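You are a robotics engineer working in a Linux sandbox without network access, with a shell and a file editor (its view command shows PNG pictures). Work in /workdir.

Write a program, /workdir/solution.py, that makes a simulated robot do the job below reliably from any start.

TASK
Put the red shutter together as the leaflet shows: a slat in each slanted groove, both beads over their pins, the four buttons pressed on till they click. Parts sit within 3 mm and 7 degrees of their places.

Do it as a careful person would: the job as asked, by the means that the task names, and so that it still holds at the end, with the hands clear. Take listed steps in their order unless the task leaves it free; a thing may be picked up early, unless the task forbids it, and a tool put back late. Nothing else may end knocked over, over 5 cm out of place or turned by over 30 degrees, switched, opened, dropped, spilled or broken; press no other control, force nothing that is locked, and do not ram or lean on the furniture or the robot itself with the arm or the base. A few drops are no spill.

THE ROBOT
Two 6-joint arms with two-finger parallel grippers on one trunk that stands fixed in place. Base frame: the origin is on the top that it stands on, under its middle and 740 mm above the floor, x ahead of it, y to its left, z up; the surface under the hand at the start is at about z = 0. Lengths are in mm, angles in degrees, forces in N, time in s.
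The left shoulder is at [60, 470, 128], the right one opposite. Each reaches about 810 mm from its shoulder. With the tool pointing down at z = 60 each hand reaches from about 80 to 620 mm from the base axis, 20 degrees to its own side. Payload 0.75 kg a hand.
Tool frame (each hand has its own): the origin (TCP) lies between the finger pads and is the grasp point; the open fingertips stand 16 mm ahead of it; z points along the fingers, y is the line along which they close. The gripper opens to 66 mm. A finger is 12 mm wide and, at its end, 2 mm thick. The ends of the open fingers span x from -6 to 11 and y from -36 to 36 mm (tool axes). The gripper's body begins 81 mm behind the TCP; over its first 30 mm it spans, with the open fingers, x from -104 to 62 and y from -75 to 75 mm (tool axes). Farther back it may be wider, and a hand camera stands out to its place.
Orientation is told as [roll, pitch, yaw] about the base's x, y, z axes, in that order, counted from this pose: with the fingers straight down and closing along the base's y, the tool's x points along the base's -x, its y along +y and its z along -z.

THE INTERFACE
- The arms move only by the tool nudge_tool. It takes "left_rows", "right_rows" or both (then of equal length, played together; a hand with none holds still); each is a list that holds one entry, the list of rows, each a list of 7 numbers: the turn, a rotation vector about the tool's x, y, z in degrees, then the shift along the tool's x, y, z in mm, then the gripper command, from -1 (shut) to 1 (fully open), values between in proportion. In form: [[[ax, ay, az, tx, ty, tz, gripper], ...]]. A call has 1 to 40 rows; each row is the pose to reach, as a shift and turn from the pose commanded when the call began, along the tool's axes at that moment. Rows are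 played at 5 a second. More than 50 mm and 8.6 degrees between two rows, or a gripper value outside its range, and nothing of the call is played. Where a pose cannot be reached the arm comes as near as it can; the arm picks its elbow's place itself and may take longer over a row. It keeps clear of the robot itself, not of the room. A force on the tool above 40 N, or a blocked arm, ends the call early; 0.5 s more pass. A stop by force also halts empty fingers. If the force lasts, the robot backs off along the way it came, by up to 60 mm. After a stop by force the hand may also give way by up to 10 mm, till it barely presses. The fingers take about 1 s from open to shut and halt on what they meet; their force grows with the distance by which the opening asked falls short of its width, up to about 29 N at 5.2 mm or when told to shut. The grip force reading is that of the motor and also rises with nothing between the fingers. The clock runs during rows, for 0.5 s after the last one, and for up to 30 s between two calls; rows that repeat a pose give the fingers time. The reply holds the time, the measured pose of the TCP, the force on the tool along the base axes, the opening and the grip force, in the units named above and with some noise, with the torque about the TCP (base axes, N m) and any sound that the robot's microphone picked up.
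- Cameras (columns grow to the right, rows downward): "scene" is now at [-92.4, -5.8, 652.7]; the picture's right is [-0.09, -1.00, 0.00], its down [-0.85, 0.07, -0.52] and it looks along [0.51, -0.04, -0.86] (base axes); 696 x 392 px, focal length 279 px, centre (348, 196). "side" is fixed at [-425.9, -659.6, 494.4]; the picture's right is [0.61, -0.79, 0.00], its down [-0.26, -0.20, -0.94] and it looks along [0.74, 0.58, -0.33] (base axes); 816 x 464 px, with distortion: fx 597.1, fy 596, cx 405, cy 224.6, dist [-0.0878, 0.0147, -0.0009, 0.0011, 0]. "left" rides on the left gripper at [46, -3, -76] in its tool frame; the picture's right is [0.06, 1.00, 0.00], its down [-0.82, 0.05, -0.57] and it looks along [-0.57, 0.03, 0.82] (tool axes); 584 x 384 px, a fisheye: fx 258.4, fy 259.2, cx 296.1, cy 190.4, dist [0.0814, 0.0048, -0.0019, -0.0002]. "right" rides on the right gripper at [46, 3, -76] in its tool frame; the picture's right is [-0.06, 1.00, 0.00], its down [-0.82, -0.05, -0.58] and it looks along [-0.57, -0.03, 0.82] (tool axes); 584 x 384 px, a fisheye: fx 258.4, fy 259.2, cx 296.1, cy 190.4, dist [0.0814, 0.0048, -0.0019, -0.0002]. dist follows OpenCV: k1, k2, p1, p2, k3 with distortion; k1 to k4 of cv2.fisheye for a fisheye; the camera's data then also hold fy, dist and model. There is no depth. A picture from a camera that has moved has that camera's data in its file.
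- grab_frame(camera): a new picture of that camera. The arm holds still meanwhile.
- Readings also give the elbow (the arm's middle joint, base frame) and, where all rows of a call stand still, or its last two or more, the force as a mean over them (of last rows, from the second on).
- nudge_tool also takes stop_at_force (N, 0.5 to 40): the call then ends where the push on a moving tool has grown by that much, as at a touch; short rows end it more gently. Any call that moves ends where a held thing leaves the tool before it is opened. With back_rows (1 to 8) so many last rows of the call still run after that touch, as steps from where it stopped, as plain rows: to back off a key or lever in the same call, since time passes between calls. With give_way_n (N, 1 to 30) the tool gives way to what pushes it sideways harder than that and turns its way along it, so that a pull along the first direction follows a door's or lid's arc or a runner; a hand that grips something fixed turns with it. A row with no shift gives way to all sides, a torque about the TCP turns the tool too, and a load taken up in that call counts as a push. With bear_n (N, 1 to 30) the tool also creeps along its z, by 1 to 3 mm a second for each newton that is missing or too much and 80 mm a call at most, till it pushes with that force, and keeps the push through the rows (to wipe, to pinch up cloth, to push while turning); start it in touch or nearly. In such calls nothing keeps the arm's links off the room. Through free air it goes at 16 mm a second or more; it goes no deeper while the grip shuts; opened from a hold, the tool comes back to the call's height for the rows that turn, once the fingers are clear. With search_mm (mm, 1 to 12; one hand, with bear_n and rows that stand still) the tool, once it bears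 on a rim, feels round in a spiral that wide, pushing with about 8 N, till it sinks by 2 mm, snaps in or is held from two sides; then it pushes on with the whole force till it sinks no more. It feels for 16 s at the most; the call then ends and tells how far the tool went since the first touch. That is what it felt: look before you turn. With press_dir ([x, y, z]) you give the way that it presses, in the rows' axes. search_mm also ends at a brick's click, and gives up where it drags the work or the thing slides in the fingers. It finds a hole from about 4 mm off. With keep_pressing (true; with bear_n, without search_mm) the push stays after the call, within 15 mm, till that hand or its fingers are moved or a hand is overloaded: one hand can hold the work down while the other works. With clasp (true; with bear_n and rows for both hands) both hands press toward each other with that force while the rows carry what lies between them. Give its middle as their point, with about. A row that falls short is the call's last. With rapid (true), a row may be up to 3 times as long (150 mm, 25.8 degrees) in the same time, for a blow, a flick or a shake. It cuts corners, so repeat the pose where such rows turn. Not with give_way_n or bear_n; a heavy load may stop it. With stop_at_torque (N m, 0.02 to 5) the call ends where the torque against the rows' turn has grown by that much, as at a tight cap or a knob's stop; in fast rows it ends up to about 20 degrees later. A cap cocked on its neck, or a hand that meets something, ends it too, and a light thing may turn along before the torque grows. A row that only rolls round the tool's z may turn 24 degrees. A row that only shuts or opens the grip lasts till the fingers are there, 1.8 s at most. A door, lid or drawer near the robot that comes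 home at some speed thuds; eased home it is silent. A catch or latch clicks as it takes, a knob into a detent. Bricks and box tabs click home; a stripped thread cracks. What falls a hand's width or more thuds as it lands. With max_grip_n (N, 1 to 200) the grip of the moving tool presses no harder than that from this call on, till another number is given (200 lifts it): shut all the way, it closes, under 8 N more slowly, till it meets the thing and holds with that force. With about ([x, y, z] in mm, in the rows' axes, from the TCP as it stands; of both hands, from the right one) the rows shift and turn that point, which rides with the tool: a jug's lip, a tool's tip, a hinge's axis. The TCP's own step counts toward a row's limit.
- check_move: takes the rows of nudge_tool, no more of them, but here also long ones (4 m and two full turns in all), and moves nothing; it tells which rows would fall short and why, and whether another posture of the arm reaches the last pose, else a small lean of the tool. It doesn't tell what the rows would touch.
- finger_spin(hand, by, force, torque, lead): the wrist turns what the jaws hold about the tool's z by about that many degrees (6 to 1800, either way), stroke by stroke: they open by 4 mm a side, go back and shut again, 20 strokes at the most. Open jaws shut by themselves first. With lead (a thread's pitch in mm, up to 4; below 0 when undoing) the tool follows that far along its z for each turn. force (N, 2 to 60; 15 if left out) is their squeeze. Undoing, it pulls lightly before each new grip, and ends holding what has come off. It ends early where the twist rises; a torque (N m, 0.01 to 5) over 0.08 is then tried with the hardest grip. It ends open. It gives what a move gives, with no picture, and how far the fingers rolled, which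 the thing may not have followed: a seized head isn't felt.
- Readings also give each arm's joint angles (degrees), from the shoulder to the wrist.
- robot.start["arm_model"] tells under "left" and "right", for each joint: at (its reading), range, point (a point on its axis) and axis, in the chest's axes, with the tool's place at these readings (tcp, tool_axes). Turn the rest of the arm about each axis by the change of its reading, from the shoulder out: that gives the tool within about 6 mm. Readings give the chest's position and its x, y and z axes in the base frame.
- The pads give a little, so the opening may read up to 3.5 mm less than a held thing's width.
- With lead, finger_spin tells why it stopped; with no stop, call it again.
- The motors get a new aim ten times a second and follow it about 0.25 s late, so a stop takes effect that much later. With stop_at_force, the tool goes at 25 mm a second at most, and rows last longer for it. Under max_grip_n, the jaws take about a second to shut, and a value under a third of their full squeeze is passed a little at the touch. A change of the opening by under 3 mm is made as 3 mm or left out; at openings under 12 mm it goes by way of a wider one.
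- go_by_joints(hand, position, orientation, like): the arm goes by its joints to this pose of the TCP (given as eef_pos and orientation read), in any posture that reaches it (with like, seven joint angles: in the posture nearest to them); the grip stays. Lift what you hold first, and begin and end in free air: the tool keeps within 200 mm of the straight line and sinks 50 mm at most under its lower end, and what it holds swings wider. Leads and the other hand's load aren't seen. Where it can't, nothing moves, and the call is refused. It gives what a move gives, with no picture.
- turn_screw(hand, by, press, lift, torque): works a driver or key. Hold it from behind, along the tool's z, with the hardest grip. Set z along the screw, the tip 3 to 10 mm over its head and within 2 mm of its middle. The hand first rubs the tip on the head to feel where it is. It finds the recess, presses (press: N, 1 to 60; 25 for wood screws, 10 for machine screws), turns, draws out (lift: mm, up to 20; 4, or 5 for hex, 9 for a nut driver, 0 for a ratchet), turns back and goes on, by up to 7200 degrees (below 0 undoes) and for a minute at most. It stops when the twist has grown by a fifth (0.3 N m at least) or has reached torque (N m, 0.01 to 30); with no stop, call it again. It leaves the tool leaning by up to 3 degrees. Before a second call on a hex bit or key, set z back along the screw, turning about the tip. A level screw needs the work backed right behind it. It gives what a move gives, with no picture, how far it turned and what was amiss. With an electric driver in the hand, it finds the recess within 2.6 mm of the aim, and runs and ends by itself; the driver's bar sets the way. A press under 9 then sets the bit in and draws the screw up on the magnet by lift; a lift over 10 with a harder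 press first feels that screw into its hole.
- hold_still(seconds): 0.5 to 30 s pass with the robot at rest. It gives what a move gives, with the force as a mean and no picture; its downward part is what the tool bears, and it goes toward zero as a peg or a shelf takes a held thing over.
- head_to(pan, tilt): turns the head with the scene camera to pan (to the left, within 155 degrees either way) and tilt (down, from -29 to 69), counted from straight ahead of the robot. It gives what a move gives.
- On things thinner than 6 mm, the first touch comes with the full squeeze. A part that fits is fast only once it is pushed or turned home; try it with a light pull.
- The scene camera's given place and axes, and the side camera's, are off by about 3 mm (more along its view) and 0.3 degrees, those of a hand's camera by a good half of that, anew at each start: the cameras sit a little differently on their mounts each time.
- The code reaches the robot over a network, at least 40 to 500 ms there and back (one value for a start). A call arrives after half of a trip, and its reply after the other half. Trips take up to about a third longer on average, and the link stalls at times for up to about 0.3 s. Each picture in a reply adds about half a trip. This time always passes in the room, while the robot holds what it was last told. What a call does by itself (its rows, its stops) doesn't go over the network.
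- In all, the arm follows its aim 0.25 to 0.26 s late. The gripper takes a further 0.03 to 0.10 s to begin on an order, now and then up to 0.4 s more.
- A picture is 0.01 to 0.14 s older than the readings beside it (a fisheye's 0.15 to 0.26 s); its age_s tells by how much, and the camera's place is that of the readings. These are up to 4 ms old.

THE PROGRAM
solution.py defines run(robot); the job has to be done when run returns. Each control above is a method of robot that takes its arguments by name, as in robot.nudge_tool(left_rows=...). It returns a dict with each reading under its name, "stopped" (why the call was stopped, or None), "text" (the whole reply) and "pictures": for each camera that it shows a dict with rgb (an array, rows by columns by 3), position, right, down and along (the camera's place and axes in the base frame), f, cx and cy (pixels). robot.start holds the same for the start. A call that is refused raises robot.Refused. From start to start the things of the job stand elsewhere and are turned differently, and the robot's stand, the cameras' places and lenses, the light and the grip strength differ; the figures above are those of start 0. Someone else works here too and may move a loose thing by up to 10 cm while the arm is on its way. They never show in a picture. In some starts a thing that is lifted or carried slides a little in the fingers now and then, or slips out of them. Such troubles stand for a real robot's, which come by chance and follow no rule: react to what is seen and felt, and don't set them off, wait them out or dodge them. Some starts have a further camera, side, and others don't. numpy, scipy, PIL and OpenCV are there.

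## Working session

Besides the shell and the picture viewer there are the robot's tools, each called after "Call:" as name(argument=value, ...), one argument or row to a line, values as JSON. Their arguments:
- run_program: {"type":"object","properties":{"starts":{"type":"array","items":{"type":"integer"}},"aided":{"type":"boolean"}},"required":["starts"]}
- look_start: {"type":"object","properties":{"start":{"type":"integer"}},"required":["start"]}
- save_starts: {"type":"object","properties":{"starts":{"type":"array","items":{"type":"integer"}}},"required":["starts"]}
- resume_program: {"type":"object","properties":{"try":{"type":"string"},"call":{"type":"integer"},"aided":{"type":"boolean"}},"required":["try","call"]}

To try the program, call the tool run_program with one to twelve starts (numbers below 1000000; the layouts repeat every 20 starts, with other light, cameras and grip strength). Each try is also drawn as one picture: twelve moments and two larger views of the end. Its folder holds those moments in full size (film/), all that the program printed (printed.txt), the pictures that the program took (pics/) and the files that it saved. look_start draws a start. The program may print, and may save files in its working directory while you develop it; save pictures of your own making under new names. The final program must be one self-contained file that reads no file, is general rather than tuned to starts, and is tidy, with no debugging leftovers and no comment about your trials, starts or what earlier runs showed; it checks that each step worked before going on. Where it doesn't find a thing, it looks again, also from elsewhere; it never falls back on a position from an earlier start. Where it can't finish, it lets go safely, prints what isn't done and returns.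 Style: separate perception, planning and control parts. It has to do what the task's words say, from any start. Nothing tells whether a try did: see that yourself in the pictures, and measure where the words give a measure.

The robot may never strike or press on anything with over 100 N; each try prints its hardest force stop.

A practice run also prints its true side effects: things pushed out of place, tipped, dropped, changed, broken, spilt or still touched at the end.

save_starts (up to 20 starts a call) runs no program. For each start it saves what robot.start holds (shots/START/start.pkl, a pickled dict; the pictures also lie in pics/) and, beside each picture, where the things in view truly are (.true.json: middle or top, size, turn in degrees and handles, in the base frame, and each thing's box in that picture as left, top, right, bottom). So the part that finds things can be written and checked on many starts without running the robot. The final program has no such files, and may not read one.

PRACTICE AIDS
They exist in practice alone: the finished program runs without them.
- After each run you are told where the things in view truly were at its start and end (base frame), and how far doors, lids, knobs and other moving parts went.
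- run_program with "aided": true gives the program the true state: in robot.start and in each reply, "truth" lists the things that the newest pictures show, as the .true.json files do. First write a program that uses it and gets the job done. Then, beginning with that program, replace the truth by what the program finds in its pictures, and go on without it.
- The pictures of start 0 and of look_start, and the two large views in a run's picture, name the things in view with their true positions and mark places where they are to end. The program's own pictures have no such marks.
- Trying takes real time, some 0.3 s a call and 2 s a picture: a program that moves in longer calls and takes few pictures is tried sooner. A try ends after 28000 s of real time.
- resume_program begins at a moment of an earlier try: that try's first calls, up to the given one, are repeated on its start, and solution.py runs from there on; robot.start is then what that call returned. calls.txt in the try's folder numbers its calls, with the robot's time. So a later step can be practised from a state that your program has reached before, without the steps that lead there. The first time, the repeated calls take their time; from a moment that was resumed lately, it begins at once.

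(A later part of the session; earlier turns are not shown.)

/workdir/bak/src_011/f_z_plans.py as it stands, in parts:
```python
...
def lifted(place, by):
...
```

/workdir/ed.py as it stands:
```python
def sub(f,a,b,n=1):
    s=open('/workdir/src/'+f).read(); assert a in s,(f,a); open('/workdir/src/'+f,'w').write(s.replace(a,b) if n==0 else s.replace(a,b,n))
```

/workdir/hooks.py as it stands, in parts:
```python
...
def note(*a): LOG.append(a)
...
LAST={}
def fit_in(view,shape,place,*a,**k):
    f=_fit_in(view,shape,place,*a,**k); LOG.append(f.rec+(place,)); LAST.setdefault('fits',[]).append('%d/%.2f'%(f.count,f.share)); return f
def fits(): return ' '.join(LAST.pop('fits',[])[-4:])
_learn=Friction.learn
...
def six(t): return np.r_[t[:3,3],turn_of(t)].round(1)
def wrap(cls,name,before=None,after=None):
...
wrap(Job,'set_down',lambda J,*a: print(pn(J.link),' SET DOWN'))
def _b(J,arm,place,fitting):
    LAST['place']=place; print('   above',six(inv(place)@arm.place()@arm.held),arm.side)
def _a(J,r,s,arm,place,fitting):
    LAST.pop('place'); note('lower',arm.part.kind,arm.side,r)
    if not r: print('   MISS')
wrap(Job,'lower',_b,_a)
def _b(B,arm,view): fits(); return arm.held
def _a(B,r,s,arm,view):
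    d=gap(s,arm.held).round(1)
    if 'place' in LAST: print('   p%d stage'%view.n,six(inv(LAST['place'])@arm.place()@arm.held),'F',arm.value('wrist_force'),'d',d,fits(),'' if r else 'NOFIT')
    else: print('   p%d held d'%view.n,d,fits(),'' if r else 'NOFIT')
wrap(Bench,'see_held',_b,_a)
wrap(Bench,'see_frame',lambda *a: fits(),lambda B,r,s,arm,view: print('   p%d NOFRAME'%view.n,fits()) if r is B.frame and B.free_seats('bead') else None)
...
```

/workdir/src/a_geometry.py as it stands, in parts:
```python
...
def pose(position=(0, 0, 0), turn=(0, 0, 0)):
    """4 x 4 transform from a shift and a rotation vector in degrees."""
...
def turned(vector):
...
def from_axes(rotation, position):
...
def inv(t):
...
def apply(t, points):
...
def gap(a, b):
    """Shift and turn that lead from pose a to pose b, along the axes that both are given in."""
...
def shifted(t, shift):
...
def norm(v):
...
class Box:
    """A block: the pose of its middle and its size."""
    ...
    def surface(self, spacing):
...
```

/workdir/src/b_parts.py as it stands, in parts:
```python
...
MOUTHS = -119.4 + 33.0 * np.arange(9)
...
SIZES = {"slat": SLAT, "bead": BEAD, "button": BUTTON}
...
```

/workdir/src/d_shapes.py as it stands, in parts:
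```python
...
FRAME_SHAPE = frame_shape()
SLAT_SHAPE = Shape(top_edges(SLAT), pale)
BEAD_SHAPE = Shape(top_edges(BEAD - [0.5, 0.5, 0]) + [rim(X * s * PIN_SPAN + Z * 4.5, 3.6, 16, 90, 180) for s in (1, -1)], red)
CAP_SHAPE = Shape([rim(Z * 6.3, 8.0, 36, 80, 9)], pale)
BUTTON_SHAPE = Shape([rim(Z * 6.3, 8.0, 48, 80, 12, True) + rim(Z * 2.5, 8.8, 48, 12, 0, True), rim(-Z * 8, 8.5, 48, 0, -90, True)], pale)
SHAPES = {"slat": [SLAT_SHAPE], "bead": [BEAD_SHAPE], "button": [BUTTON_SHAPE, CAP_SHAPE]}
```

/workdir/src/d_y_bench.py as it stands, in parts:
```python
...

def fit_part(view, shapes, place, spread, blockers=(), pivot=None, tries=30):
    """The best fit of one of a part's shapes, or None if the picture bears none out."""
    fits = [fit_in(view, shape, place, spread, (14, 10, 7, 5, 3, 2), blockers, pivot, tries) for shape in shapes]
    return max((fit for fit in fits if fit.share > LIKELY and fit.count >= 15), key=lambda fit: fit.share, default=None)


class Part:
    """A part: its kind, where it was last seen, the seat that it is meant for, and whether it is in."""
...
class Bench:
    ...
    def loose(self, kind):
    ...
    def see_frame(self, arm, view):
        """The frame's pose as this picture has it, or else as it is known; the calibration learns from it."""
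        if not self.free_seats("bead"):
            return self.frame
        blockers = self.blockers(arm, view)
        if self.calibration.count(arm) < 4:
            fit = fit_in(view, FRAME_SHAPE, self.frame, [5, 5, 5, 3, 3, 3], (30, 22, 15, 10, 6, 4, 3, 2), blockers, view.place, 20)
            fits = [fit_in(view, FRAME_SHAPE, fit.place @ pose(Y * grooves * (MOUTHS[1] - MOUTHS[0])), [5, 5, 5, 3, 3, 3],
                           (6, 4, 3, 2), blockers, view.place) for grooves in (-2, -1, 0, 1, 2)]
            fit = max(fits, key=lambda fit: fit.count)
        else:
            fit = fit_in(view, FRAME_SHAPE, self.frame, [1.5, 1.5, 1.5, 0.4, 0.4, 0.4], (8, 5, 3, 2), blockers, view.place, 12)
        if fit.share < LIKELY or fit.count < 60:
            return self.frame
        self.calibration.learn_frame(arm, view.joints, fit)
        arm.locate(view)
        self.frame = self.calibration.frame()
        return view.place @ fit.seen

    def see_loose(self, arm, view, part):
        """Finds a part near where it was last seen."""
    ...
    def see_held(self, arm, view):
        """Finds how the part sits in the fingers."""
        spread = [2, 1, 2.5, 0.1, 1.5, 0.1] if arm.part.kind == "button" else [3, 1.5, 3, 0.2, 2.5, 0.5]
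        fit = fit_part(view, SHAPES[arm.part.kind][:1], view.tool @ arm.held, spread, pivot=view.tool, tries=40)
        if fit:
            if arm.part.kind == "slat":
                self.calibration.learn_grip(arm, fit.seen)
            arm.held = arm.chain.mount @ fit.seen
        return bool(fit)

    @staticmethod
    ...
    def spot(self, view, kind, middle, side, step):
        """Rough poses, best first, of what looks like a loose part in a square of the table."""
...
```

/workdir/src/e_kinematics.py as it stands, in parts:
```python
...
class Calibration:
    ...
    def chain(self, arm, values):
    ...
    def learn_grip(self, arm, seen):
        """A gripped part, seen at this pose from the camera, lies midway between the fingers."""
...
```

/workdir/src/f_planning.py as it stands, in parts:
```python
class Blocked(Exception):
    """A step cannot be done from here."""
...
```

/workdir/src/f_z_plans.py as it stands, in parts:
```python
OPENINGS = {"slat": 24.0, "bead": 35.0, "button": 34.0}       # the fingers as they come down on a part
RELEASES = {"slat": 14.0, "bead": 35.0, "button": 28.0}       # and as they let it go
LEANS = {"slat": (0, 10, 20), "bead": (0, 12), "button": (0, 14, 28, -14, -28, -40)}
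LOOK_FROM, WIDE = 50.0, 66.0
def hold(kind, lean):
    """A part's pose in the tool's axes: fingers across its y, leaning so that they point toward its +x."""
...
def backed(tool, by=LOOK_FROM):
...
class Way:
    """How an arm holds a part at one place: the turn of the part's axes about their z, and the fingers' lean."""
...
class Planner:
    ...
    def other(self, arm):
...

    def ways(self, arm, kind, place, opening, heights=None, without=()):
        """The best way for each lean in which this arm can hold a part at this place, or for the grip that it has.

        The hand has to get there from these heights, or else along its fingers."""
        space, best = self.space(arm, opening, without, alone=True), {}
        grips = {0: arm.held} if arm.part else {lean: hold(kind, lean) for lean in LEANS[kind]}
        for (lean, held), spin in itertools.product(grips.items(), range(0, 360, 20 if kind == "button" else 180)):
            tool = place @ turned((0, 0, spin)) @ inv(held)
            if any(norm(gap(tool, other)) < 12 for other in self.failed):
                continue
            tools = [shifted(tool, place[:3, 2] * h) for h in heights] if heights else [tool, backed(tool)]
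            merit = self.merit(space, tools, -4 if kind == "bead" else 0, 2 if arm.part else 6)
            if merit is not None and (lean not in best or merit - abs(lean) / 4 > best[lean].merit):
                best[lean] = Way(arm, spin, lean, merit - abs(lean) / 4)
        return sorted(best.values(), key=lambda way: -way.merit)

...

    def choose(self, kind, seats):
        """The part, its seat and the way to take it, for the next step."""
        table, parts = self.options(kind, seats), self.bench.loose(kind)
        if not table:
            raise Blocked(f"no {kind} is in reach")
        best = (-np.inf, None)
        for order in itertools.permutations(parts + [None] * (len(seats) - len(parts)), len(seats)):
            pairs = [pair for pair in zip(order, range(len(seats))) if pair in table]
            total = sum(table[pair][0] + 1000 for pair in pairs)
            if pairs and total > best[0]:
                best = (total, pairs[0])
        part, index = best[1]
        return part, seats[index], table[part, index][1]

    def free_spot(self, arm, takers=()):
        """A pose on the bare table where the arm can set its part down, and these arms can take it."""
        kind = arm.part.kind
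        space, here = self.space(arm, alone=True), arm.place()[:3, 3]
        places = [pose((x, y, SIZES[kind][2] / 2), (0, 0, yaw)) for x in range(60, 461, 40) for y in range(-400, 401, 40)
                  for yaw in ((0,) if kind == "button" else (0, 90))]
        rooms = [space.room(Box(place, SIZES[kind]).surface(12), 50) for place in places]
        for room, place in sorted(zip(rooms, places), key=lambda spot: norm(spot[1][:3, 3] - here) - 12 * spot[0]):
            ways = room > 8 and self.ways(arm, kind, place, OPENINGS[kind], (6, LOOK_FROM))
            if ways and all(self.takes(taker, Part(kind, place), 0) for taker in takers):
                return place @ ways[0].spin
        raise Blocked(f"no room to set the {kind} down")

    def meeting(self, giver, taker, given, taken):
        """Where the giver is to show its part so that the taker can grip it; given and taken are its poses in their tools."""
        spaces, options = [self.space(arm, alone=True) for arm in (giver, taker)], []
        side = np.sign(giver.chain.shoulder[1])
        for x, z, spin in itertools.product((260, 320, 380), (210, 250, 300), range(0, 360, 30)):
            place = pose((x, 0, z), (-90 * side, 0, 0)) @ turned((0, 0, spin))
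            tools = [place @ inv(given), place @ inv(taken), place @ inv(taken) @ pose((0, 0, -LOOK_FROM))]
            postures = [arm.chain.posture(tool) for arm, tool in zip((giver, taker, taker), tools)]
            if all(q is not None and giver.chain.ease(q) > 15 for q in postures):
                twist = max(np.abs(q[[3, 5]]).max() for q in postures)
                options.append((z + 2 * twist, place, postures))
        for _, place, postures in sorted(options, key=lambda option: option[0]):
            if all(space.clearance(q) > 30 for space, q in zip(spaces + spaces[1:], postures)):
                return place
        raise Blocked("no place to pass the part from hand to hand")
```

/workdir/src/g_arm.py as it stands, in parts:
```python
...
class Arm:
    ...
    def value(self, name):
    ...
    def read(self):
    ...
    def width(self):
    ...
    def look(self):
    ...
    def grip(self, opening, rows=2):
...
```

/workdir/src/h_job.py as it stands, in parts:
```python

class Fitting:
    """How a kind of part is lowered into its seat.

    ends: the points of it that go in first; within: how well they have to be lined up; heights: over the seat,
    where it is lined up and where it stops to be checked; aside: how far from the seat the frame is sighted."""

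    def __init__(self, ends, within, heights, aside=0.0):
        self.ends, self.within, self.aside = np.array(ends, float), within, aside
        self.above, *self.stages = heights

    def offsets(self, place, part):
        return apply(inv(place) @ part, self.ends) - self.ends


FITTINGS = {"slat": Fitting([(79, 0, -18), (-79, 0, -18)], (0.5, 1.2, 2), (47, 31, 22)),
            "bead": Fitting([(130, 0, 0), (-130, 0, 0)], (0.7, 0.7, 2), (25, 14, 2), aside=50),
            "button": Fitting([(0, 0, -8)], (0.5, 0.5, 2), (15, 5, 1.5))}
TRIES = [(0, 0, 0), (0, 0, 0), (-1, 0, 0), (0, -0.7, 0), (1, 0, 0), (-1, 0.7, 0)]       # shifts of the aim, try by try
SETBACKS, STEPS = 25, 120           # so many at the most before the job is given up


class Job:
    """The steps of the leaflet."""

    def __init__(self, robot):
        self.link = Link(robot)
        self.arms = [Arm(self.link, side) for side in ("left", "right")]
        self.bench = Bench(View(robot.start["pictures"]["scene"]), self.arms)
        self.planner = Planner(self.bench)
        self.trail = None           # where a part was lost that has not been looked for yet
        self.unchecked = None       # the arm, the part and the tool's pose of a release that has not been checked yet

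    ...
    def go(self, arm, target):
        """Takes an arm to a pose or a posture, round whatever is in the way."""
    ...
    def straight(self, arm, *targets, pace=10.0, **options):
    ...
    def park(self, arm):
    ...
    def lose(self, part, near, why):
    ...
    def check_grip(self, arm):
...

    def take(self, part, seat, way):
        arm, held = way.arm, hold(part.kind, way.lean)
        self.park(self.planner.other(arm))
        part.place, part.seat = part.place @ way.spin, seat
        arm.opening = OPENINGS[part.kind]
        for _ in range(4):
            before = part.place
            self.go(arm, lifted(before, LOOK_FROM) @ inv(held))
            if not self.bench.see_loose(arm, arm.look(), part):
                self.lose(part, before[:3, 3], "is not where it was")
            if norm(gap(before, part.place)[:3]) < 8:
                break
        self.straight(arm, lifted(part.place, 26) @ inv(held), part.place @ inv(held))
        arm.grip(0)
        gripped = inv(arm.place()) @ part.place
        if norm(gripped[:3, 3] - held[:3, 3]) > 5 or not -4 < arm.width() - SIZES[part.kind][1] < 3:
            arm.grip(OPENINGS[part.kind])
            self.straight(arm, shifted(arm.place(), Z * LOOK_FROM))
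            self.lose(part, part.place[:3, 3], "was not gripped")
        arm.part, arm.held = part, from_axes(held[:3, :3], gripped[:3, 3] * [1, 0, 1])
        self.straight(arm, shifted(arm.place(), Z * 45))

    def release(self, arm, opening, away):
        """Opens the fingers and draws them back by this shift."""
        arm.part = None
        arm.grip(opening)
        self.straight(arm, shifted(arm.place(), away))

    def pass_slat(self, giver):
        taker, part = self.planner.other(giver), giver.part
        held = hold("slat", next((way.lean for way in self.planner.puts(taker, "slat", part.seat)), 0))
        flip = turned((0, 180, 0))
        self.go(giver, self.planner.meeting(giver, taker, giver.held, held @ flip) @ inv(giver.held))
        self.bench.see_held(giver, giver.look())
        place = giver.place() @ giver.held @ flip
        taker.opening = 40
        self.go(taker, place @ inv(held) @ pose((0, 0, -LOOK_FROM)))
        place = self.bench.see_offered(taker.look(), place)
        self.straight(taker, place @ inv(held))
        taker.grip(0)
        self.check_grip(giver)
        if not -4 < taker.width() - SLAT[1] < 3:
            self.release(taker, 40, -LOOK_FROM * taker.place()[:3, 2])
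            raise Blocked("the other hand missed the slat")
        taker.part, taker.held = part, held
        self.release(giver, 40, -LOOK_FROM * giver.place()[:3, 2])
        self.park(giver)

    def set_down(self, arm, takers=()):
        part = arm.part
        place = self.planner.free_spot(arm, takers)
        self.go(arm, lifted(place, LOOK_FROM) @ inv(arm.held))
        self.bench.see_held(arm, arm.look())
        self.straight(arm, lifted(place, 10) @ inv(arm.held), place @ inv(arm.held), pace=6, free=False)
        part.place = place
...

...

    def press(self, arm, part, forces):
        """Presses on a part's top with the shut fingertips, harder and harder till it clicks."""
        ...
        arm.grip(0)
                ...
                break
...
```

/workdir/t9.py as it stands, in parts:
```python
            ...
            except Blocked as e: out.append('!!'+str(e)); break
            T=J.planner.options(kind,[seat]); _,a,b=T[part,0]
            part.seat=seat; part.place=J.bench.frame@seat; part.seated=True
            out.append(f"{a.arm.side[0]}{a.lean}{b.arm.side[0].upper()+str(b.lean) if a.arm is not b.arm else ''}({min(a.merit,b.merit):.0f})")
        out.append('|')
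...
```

```bash
cd /workdir; python - <<'E'
from ed import sub
s=open('src/f_z_plans.py').read()
a=s.index('    def ways(self'); b=s.index('    def choose(self')
s=s[:a]+'''    def ways(self, arm, kind, place, opening, heights=None, without=(), grip=None):
        """The best way for each lean in which this arm can hold a part at this place, or for a given grip.

        The hand has to get there from these heights, or else along its fingers."""
        space, best = self.space(arm, opening, without, alone=True), {}
        grips = {lean: hold(kind, lean) for lean in LEANS[kind]} if grip is None else {0: grip}
        for (lean, held), spin in itertools.product(grips.items(), range(0, 360, 20 if kind == "button" else 180)):
            tool = place @ turned((0, 0, spin)) @ inv(held)
            if any(norm(gap(tool, other)) < 12 for other in self.failed):
                continue
            tools = [shifted(tool, place[:3, 2] * h) for h in heights] if heights else [tool, backed(tool)]
            merit = self.merit(space, tools, -4 if kind == "bead" else 0, 6 if grip is None else 2)
            if merit is not None and (lean not in best or merit - abs(lean) / 4 > best[lean].merit):
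                best[lean] = Way(arm, spin, lean, merit - abs(lean) / 4)
        return sorted(best.values(), key=lambda way: -way.merit)

    def takes(self, part):
        return [way for arm in self.bench.arms for way in self.ways(arm, part.kind, part.place, OPENINGS[part.kind], without=[part])]

    def puts(self, arm, kind, seat, grip=None):
        heights = {"slat": (24, 58), "bead": (3, 35), "button": (0, 30)}[kind]
        return self.ways(arm, kind, self.bench.frame @ seat, RELEASES[kind], heights, grip=grip)

    def options(self, parts, seats):
        """For each part and seat, the best take and put: in one grip if that can be."""
        puts, table = [[way for arm in self.bench.arms for way in self.puts(arm, parts[0].kind, seat)] for seat in seats], {}
        for part in parts:
            takes = self.takes(part)
            for index, ends in enumerate(puts):
                pairs = [(a.merit + b.merit - (0 if (a.arm, a.lean) == (b.arm, b.lean) else 100), a, b) for a in takes for b in ends]
                if pairs:
                    table[part, index] = max(pairs, key=lambda pair: pair[0])
        return table

'''+s[b:]
open('src/f_z_plans.py','w').write(s)
sub('f_z_plans.py','''        table, parts = self.options(kind, seats), self.bench.loose(kind)
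''','''        parts = self.bench.loose(kind)
        table = self.options(parts, seats)
''')
s=open('src/f_z_plans.py').read()
a=s.index('    def free_spot(self'); b=s.index('    def meeting(self')
s=s[:a]+'''    def free_spot(self, arm, seat=None):
        """A pose on the bare table where the arm can set its part down; if a seat is given, one grip has to reach both."""
        kind = arm.part.kind
        space, here = self.space(arm, alone=True), arm.place()[:3, 3]
        ends = [] if seat is None else [(way.arm, way.lean) for each in self.bench.arms for way in self.puts(each, kind, seat)]
        places = [pose((x, y, SIZES[kind][2] / 2), (0, 0, yaw)) for x in range(60, 461, 40) for y in range(-400, 401, 40)
                  for yaw in ((0,) if kind == "button" else (0, 90))]
        rooms = [space.room(Box(place, SIZES[kind]).surface(12), 50) for place in places]
        for room, place in sorted(zip(rooms, places), key=lambda spot: norm(spot[1][:3, 3] - here) - 12 * spot[0]):
            ways = room > 8 and self.ways(arm, kind, place, OPENINGS[kind], (6, LOOK_FROM), grip=arm.held)
            if ways and (seat is None or any((way.arm, way.lean) in ends for way in self.takes(Part(kind, place)))):
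                return place @ ways[0].spin
        raise Blocked(f"no room to set the {kind} down")

'''+s[b:]
open('src/f_z_plans.py','w').write(s)

s=open('src/h_job.py').read()
a=s.index('class Fitting:'); b=s.index('class Job:')
s=s[:a]+'''class Fitting:
    """How a kind of part is lowered into its seat.

    ends: the points of it that go in first; within: how well they have to be lined up; heights over the seat: where it
    is lined up, where it is lowered to, what it has to get below there, and where it is let go; aside: how far from the
    seat the frame is sighted."""

    def __init__(self, ends, within, heights, aside=0.0):
        self.ends, self.within, self.aside = np.array(ends, float), within, aside
        self.above, self.trial, self.caught, self.last = heights

    def offsets(self, place, part):
        return apply(inv(place) @ part, self.ends) - self.ends


FITTINGS = {"slat": Fitting([(79, 0, -18), (-79, 0, -18)], (0.5, 1.2, 2), (47, 31, 34.5, 22)),
            "bead": Fitting([(130, 0, 0), (-130, 0, 0)], (0.7, 0.7, 2), (25, 13, 17.5, 2), aside=50),
            "button": Fitting([(0, 0, -8)], (0.45, 0.45, 2), (14, 5.5, 8.2, 2))}
TRIES = [(0, 0, 0), (0, 0, 0), (-1, 0, 0), (0, -0.7, 0), (1, 0, 0), (-1, 0.7, 0)]       # shifts of the aim, try by try
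SETBACKS, STEPS = 25, 120           # so many at the most before the job is given up


'''+s[b:]
a=s.index('    def take(self'); b=s.index('    def release(self')
s=s[:a]+'''    def take(self, part, seat, way):
        arm, held = way.arm, hold(part.kind, way.lean)
        self.park(self.planner.other(arm))
        part.place, part.seat = part.place @ way.spin, seat
        arm.opening = OPENINGS[part.kind]
        for _ in range(4):
            before = part.place
            self.go(arm, backed(before @ inv(held)))
            if not self.bench.see_loose(arm, arm.look(), part):
                self.lose(part, before[:3, 3], "is not where it was")
            if norm(gap(before, part.place)[:3]) < 8:
                break
        tool = part.place @ inv(held)
        self.planner.failed.append(tool)
        self.straight(arm, backed(tool, 26), tool)
        arm.grip(0)
        gripped = inv(arm.place()) @ part.place
        if norm(gripped[:3, 3] - held[:3, 3]) > 8 or not -4 < arm.width() - SIZES[part.kind][1] < 3:
            self.release(arm, OPENINGS[part.kind], -LOOK_FROM * tool[:3, 2])
            self.lose(part, part.place[:3, 3], "was not gripped")
        self.planner.failed.pop()
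        arm.part, arm.held = part, from_axes(held[:3, :3], gripped[:3, 3] * [1, 0, 1])
        self.straight(arm, backed(arm.place(), 45))

'''+s[b:]
a=s.index('    def set_down(self'); b=s.index('    def press(self')
s=s[:a]+'''    def set_down(self, arm, seat=None):
        part = arm.part
        place = self.planner.free_spot(arm, seat)
        self.go(arm, lifted(place, LOOK_FROM) @ inv(arm.held))
        self.straight(arm, lifted(place, 10) @ inv(arm.held), place @ inv(arm.held), pace=6, free=False)
        part.place = place
        self.release(arm, OPENINGS[part.kind], Z * LOOK_FROM)

    # ---- putting a part in its place

    def deliver(self, arm):
        """Puts the held part in its seat, or gets it into another grip."""
        self.check_grip(arm)
        part = arm.part
        self.park(self.planner.other(arm))
        ways = self.planner.puts(arm, part.kind, part.seat, arm.held)
        if not ways and part.kind == "slat":
            self.pass_slat(arm)
        elif not ways:
            self.set_down(arm, part.seat)
        elif self.insert(arm, part.seat @ ways[0].spin):
            part.place, part.seated = self.bench.frame @ part.seat, True
            self.unchecked = (arm, part, arm.place())
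            self.release(arm, RELEASES[part.kind], part.place[:3, 2] * 45)
        else:
            self.misses += 1
            if part.kind == "button":       # a miss tilts it in the fingers
                self.set_down(arm, part.seat)
            raise Blocked(f"a {part.kind} missed its seat")

    def sight(self, arm, seat, fitting):
        """Looks at the frame and the held part; gives the seat's pose as seen from here."""
        aside = pose(-X * np.sign(seat[0, 3]) * fitting.aside)
        self.go(arm, self.bench.frame @ aside @ lifted(seat, fitting.above + 9) @ inv(arm.held))
        view = arm.look()
        frame = self.bench.see_frame(arm, view)
        self.bench.see_held(arm, view)
        return frame @ seat

    def gauge(self, arm, seat, fitting):
        """Stands the held button on the bead beside its pin, to see how it sits in the fingers; gives the seat's pose."""
        beside = self.bench.frame @ pose(-Y * np.sign(seat[1, 3]) * 32) @ seat
        self.go(arm, lifted(beside, 25) @ inv(arm.held))
        self.straight(arm, lifted(beside, 8) @ inv(arm.held), lifted(beside, -5) @ inv(arm.held), pace=4, free=False)
        self.bench.see_standing(arm, arm.look(), beside[2, 3])
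        self.straight(arm, lifted(beside, fitting.above + 8) @ inv(arm.held), free=False)
        return self.bench.frame @ seat

    def line_up(self, arm, place, fitting):
        self.straight(arm, lifted(place, 8) @ inv(arm.held), place @ inv(arm.held))
        for _ in range(4):
            if (np.abs(fitting.offsets(place, arm.place() @ arm.held)) < fitting.within).all():
                return
            self.straight(arm, place @ inv(arm.held))

    def insert(self, arm, seat):
        """Lowers the held part into its seat, or takes it up again if it misses. Tells whether it went in."""
        fitting, self.link.clicked = FITTINGS[arm.part.kind], False
        place = (self.gauge if arm.part.kind == "button" else self.sight)(arm, seat, fitting)
        place = place @ pose(TRIES[self.misses % len(TRIES)])
        self.line_up(arm, lifted(place, fitting.above), fitting)
        self.straight(arm, lifted(place, fitting.trial) @ inv(arm.held), pace=4, free=False)
        self.bench.see_held(arm, arm.look())
        heights = fitting.offsets(place, arm.place() @ arm.held)[:, 2]
        if heights.max() > fitting.caught:
            self.straight(arm, shifted(arm.place(), place[:3, 2] * (fitting.above + 9 - heights.min())), free=False)
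            return False
        self.straight(arm, lifted(place, fitting.last) @ inv(arm.held), pace=4, free=False)
        self.misses = 0
        return True

'''+s[b:]
open('src/h_job.py','w').write(s)
sub('h_job.py','''        self.trail = None  ''','''        self.misses = 0             # how often the part in hand has missed its seat
        self.trail = None  ''')
sub('h_job.py','self.go(taker, place @ inv(held) @ pose((0, 0, -LOOK_FROM)))','self.go(taker, backed(place @ inv(held)))')
sub('f_z_plans.py','place @ inv(taken) @ pose((0, 0, -LOOK_FROM))]','backed(place @ inv(taken))]')
sub('d_y_bench.py','''        spread = [2, 1, 2.5, 0.1, 1.5, 0.1] if arm.part.kind == "button" else [3, 1.5, 3, 0.2, 2.5, 0.5]
        fit = fit_part(view, SHAPES[arm.part.kind][:1], view.tool @ arm.held, spread, pivot=view.tool, tries=40)
        if fit:
            if arm.part.kind == "slat":
                self.calibration.learn_grip(arm, fit.seen)
            arm.held = arm.chain.mount @ fit.seen
        return bool(fit)
''','''        kind, place = arm.part.kind, view.tool @ arm.held
        spread = [2, 1, 0.2, 0.1, 0.5, 0.1] if kind == "button" else [3, 1.5, 3, 0.2, 2.5, 0.5]
        fit = fit_part(view, SHAPES[kind][:1], place, spread, pivot=view.tool, tries=40)
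        if fit and kind == "bead":
            fit = best_along(view, BEAD_SHAPE, fit, X * 3, spread, pivot=view.tool)
        if fit:
            if kind == "slat":
                self.calibration.learn_grip(arm, fit.seen)
            arm.held = arm.chain.mount @ fit.seen
        return bool(fit)

    def see_standing(self, arm, view, height):
        """The same for a button whose middle is known to be at this height."""
        place = view.tool @ arm.held
        eye, way = view.place[:3, 3], place[:3, 3] - view.place[:3, 3]
        place[:3, 3] = eye + way * (height - eye[2]) / way[2]
        fit = fit_part(view, [BUTTON_SHAPE], place, [2, 2, 0.05, 0.1, 0.1, 0.1])
        if fit:
            arm.held = arm.chain.mount @ fit.seen
        return bool(fit)
''')
sub('d_y_bench.py','''def fit_part(view''','''def best_along(view, shape, fit, step, spread, blockers=(), pivot=None):
    """For a shape that looks much the same a step or two along: the fit that matches most."""
    fits = [fit_in(view, shape, fit.place @ pose(step * count), spread, (6, 4, 3, 2), blockers, pivot) for count in (0, -1, 1, -2, 2)]
    return max(fits, key=lambda fit: fit.count)


def fit_part(view''')
sub('d_y_bench.py','''            fits = [fit_in(view, FRAME_SHAPE, fit.place @ pose(Y * grooves * (MOUTHS[1] - MOUTHS[0])), [5, 5, 5, 3, 3, 3],
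                           (6, 4, 3, 2), blockers, view.place) for grooves in (-2, -1, 0, 1, 2)]
            fit = max(fits, key=lambda fit: fit.count)
''','''            fit = best_along(view, FRAME_SHAPE, fit, Y * (MOUTHS[1] - MOUTHS[0]), [5, 5, 5, 3, 3, 3], blockers, view.place)
''')
sub('d_shapes.py','3.6, 16, 90, 180)','3.6, 32, 90, 180)')
s=open('hooks.py').read()
a=s.index('def _b(J,arm,place,fitting)'); b=s.index('def _b(B,arm,view): fits()')
s=s[:a]+'''def _a(J,r,s,arm,place,fitting):
    LAST['place']=place=lifted(place,-fitting.above); print('   above',six(inv(place)@arm.place()@arm.held),arm.side)
wrap(Job,'line_up',None,_a)
def _a(J,r,s,arm,seat):
    place=LAST.pop('place'); note('lower',arm.part.kind,arm.side,r)
    print('   last',six(inv(place)@arm.place()@arm.held),'F',arm.value('wrist_force')) if r else print('   MISS')
wrap(Job,'insert',lambda *a: LAST.pop('place',0),_a)
def _a(B,r,s,arm,view,h): print('   p%d standing d'%view.n,gap(s,arm.held).round(1),'F',arm.value('wrist_force'),fits(),'' if r else 'NOFIT')
wrap(Bench,'see_standing',lambda B,arm,*a: (fits(),arm.held)[1],_a)
'''+s[b:]
s=s.replace("' '.join(LAST.pop('fits',[])[-4:])","' '.join(LAST.pop('fits',[])[:6])")
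open('hooks.py','w').write(s)
s=open('t9.py').read().replace("T=J.planner.options(kind,[seat])","T=J.planner.options([part],[seat])").replace("if a.arm is not b.arm else","if (a.arm,a.lean)!=(b.arm,b.lean) else")
open('t9.py','w').write(s)
E
grep -n "failed" src/*.py; (python t9.py 0 1 2 3 4 5 6 7 8 9 > /tmp/a.txt &  python t9.py 10 11 12 13 14 15 16 17 18 19 > /tmp/b.txt; wait); cat /tmp/a.txt /tmp/b.txt
```

```text
src/f_z_plans.py:29:        self.bench, self.failed = bench, []         # failed: the tool's poses in grips that came to nothing
src/f_z_plans.py:84:            if any(norm(gap(tool, other)) < 12 for other in self.failed):
src/h_job.py:151:        self.planner.failed.append(tool)
src/h_job.py:158:        self.planner.failed.pop()
0 [390.  20.] r0(26) r0(26) r0(26) r0(25) l0R0(26) l0R0(26) l10(20) l0(26) l0(25) | l0(23) r0(23) | r0(28) l0(27) r-14(25) l0(28) | 21
1 [390. -80.] r0(26) r0(25) r0(25) r0(25) l0R0(24) l0R0(24) l0R0(24) l0R0(24) l0R0(24) | r0(23) l0(23) | r0(23) l-14(20) r-14(20) l0(28) | 21
2 [340. -30.] r0(25) r0(25) r0(25) r0(24) l0R0(26) l0R0(25) l0R0(25) l10(19) l0(25) | l0(24) r0(23) | r0(28) l0(28) r-14(19) l0(28) | 23
3 [390. -80.] r0(25) r0(25) r0(24) r0(24) l0R0(25) l0R0(24) l0R0(24) l0R0(24) l0R0(24) | r0(23) l0(23) | r0(28) l14(24) r-28(18) l0(28) | 25
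4 [390. -80.] r0(26) r0(26) r0(26) r0(25) l0R0(26) l0R0(26) l0R0(25) l0R0(25) l0R0(25) | r0(23) l0(23) | r0(28) l14(24) r0(28) l0(28) | 27
5 [290. -80.] r0(26) r0(26) r0(26) r0(25) l0R0(25) l0R0(25) l0R0(25) l0R0(25) l0(20) | r0(24) l0(24) | r0(25) l0(28) r0(27) !!no button is in reach | 26
6 [390. -80.] r0(26) r0(26) r0(26) r0(25) l0R0(26) l0R0(25) l0R0(25) l0R0(25) l0R0(25) | r0(23) l0(23) | r0(28) l-28(18) r-14(25) l0(28) | 25
7 [340. -30.] r0(25) r0(25) r0(24) r0(24) l0R0(26) l0R0(26) l0R0(26) l10(20) l0(25) | r0(24) r0(23) | r0(28) l-14(19) r0(28) l-14(25) | 25
8 [390.  20.] r0(26) r0(26) r0(26) r0(26) l0R0(26) l0R0(26) l10(20) l0(26) l0(25) | l0(23) l0(23) | r0(28) l0(28) l28(18) l0(28) | 21
9 [340. -30.] r0(26) r0(26) r0(25) r0(25) l0R0(25) l0R0(25) l0R0(25) l10(19) l0(25) | l0(23) r0(23) | r0(28) l0(28) r0(28) l0(28) | 27
10 [340. -30.] r0(26) r0(25) r0(25) r0(25) l0R0(25) l0R0(25) l0R0(25) l10(19) l0(25) | r0(24) r0(23) | r0(28) l0(28) r0(28) l0(28) | 27
11 [390. -80.] r0(25) r0(25) r0(25) r0(25) l0R0(25) l0R0(24) l0R0(24) l0R0(24) l0R0(24) | r0(23) l0(23) | r0(28) l14(24) r0(28) l0(28) | 21
12 [390. -80.] r0(25) r0(25) r0(25) r0(25) l0R0(24) l0R0(24) l0R0(24) l0R0(24) l0R0(24) | r0(23) l0(23) | r0(28) l14(25) r0(28) l0(28) | 22
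13 [390. -30.] r0(26) r0(25) r0(25) r0(25) l0R0(25) l0R0(25) l0R0(25) l10(19) l0(23) | r0(23) r0(23) | r0(28) l0(28) r-40(18) l0(28) | 24
14 [390.  20.] r0(25) r0(25) r0(25) r0(25) l0R0(26) l0R0(26) l10(19) l0(25) l0(25) | l0(23) r0(23) | r0(28) l0(28) r0(28) l0(28) | 26
15 [390. -80.] r0(26) r0(26) r0(26) r0(26) l0R0(25) l0R0(25) l0R0(25) l0R0(24) l0R0(24) | r0(23) l0(23) | r0(28) l14(23) r0(28) l0(28) | 23
16 [390.  20.] r0(25) r0(25) r0(25) r0(24) l0R0(26) l0R0(26) l10(20) l0(25) l0(25) | l0(24) l0(23) | r0(28) l0(28) r0(28) l0(28) | 23
17 [390. -80.] r0(25) r0(25) r0(24) r0(24) l0R0(25) l0R0(25) l0R0(25) l0R0(25) l0R0(25) | r0(23) l0(23) | r0(28) l14(23) r0(28) l0(28) | 24
18 [390. -80.] r0(26) r0(26) r0(26) r0(26) l0R0(25) l0R0(25) l0R0(25) l0R0(25) l0R0(25) | r0(23) l0(23) | r0(28) l-14(20) r0(28) l0(28) | 25
19 [390.  20.] r0(26) r0(25) r0(25) r0(25) l0R0(24) l0R0(24) l10(18) l0(24) l0(24) | l0(23) r0(23) | r0(28) l0(28) r0(28) l0(28) | 26
```

```bash
cd /workdir && ls && wc -l src/*.py
```

```text
bak
base_dev.py
dev.py
ed.py
exp1.py
exp10.py
exp11.py
exp12.py
exp13.py
exp2.py
exp3.py
exp4.py
exp5.py
exp6.py
exp7.py
exp8.py
exp9.py
geo.py
hooks.py
kin1.py
meas1.py
meas2.py
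off.py
pics
plot.py
runs
sheet.py
shots
solution.py
src
start0
t1.py
t10.py
t11.py
t12.py
t13.py
t14.py
t15.py
t16.py
t17.py
t18.py
t19.py
t2.py
t20.py
t21.py
t22.py
t23.py
t24.py
t25.py
t26.py
t27.py
t3.py
t4.py
t5.py
t6.py
t7.py
t8.py
t9.py
truth.py
v
    9 src/00_head.py
  126 src/a_geometry.py
   34 src/b_parts.py
  187 src/c_vision.py
   31 src/d_shapes.py
   94 src/d_x_search.py
  190 src/d_y_bench.py
  148 src/e_kinematics.py
  137 src/f_planning.py
  154 src/f_z_plans.py
  165 src/g_arm.py
  348 src/h_job.py
 1623 total
```

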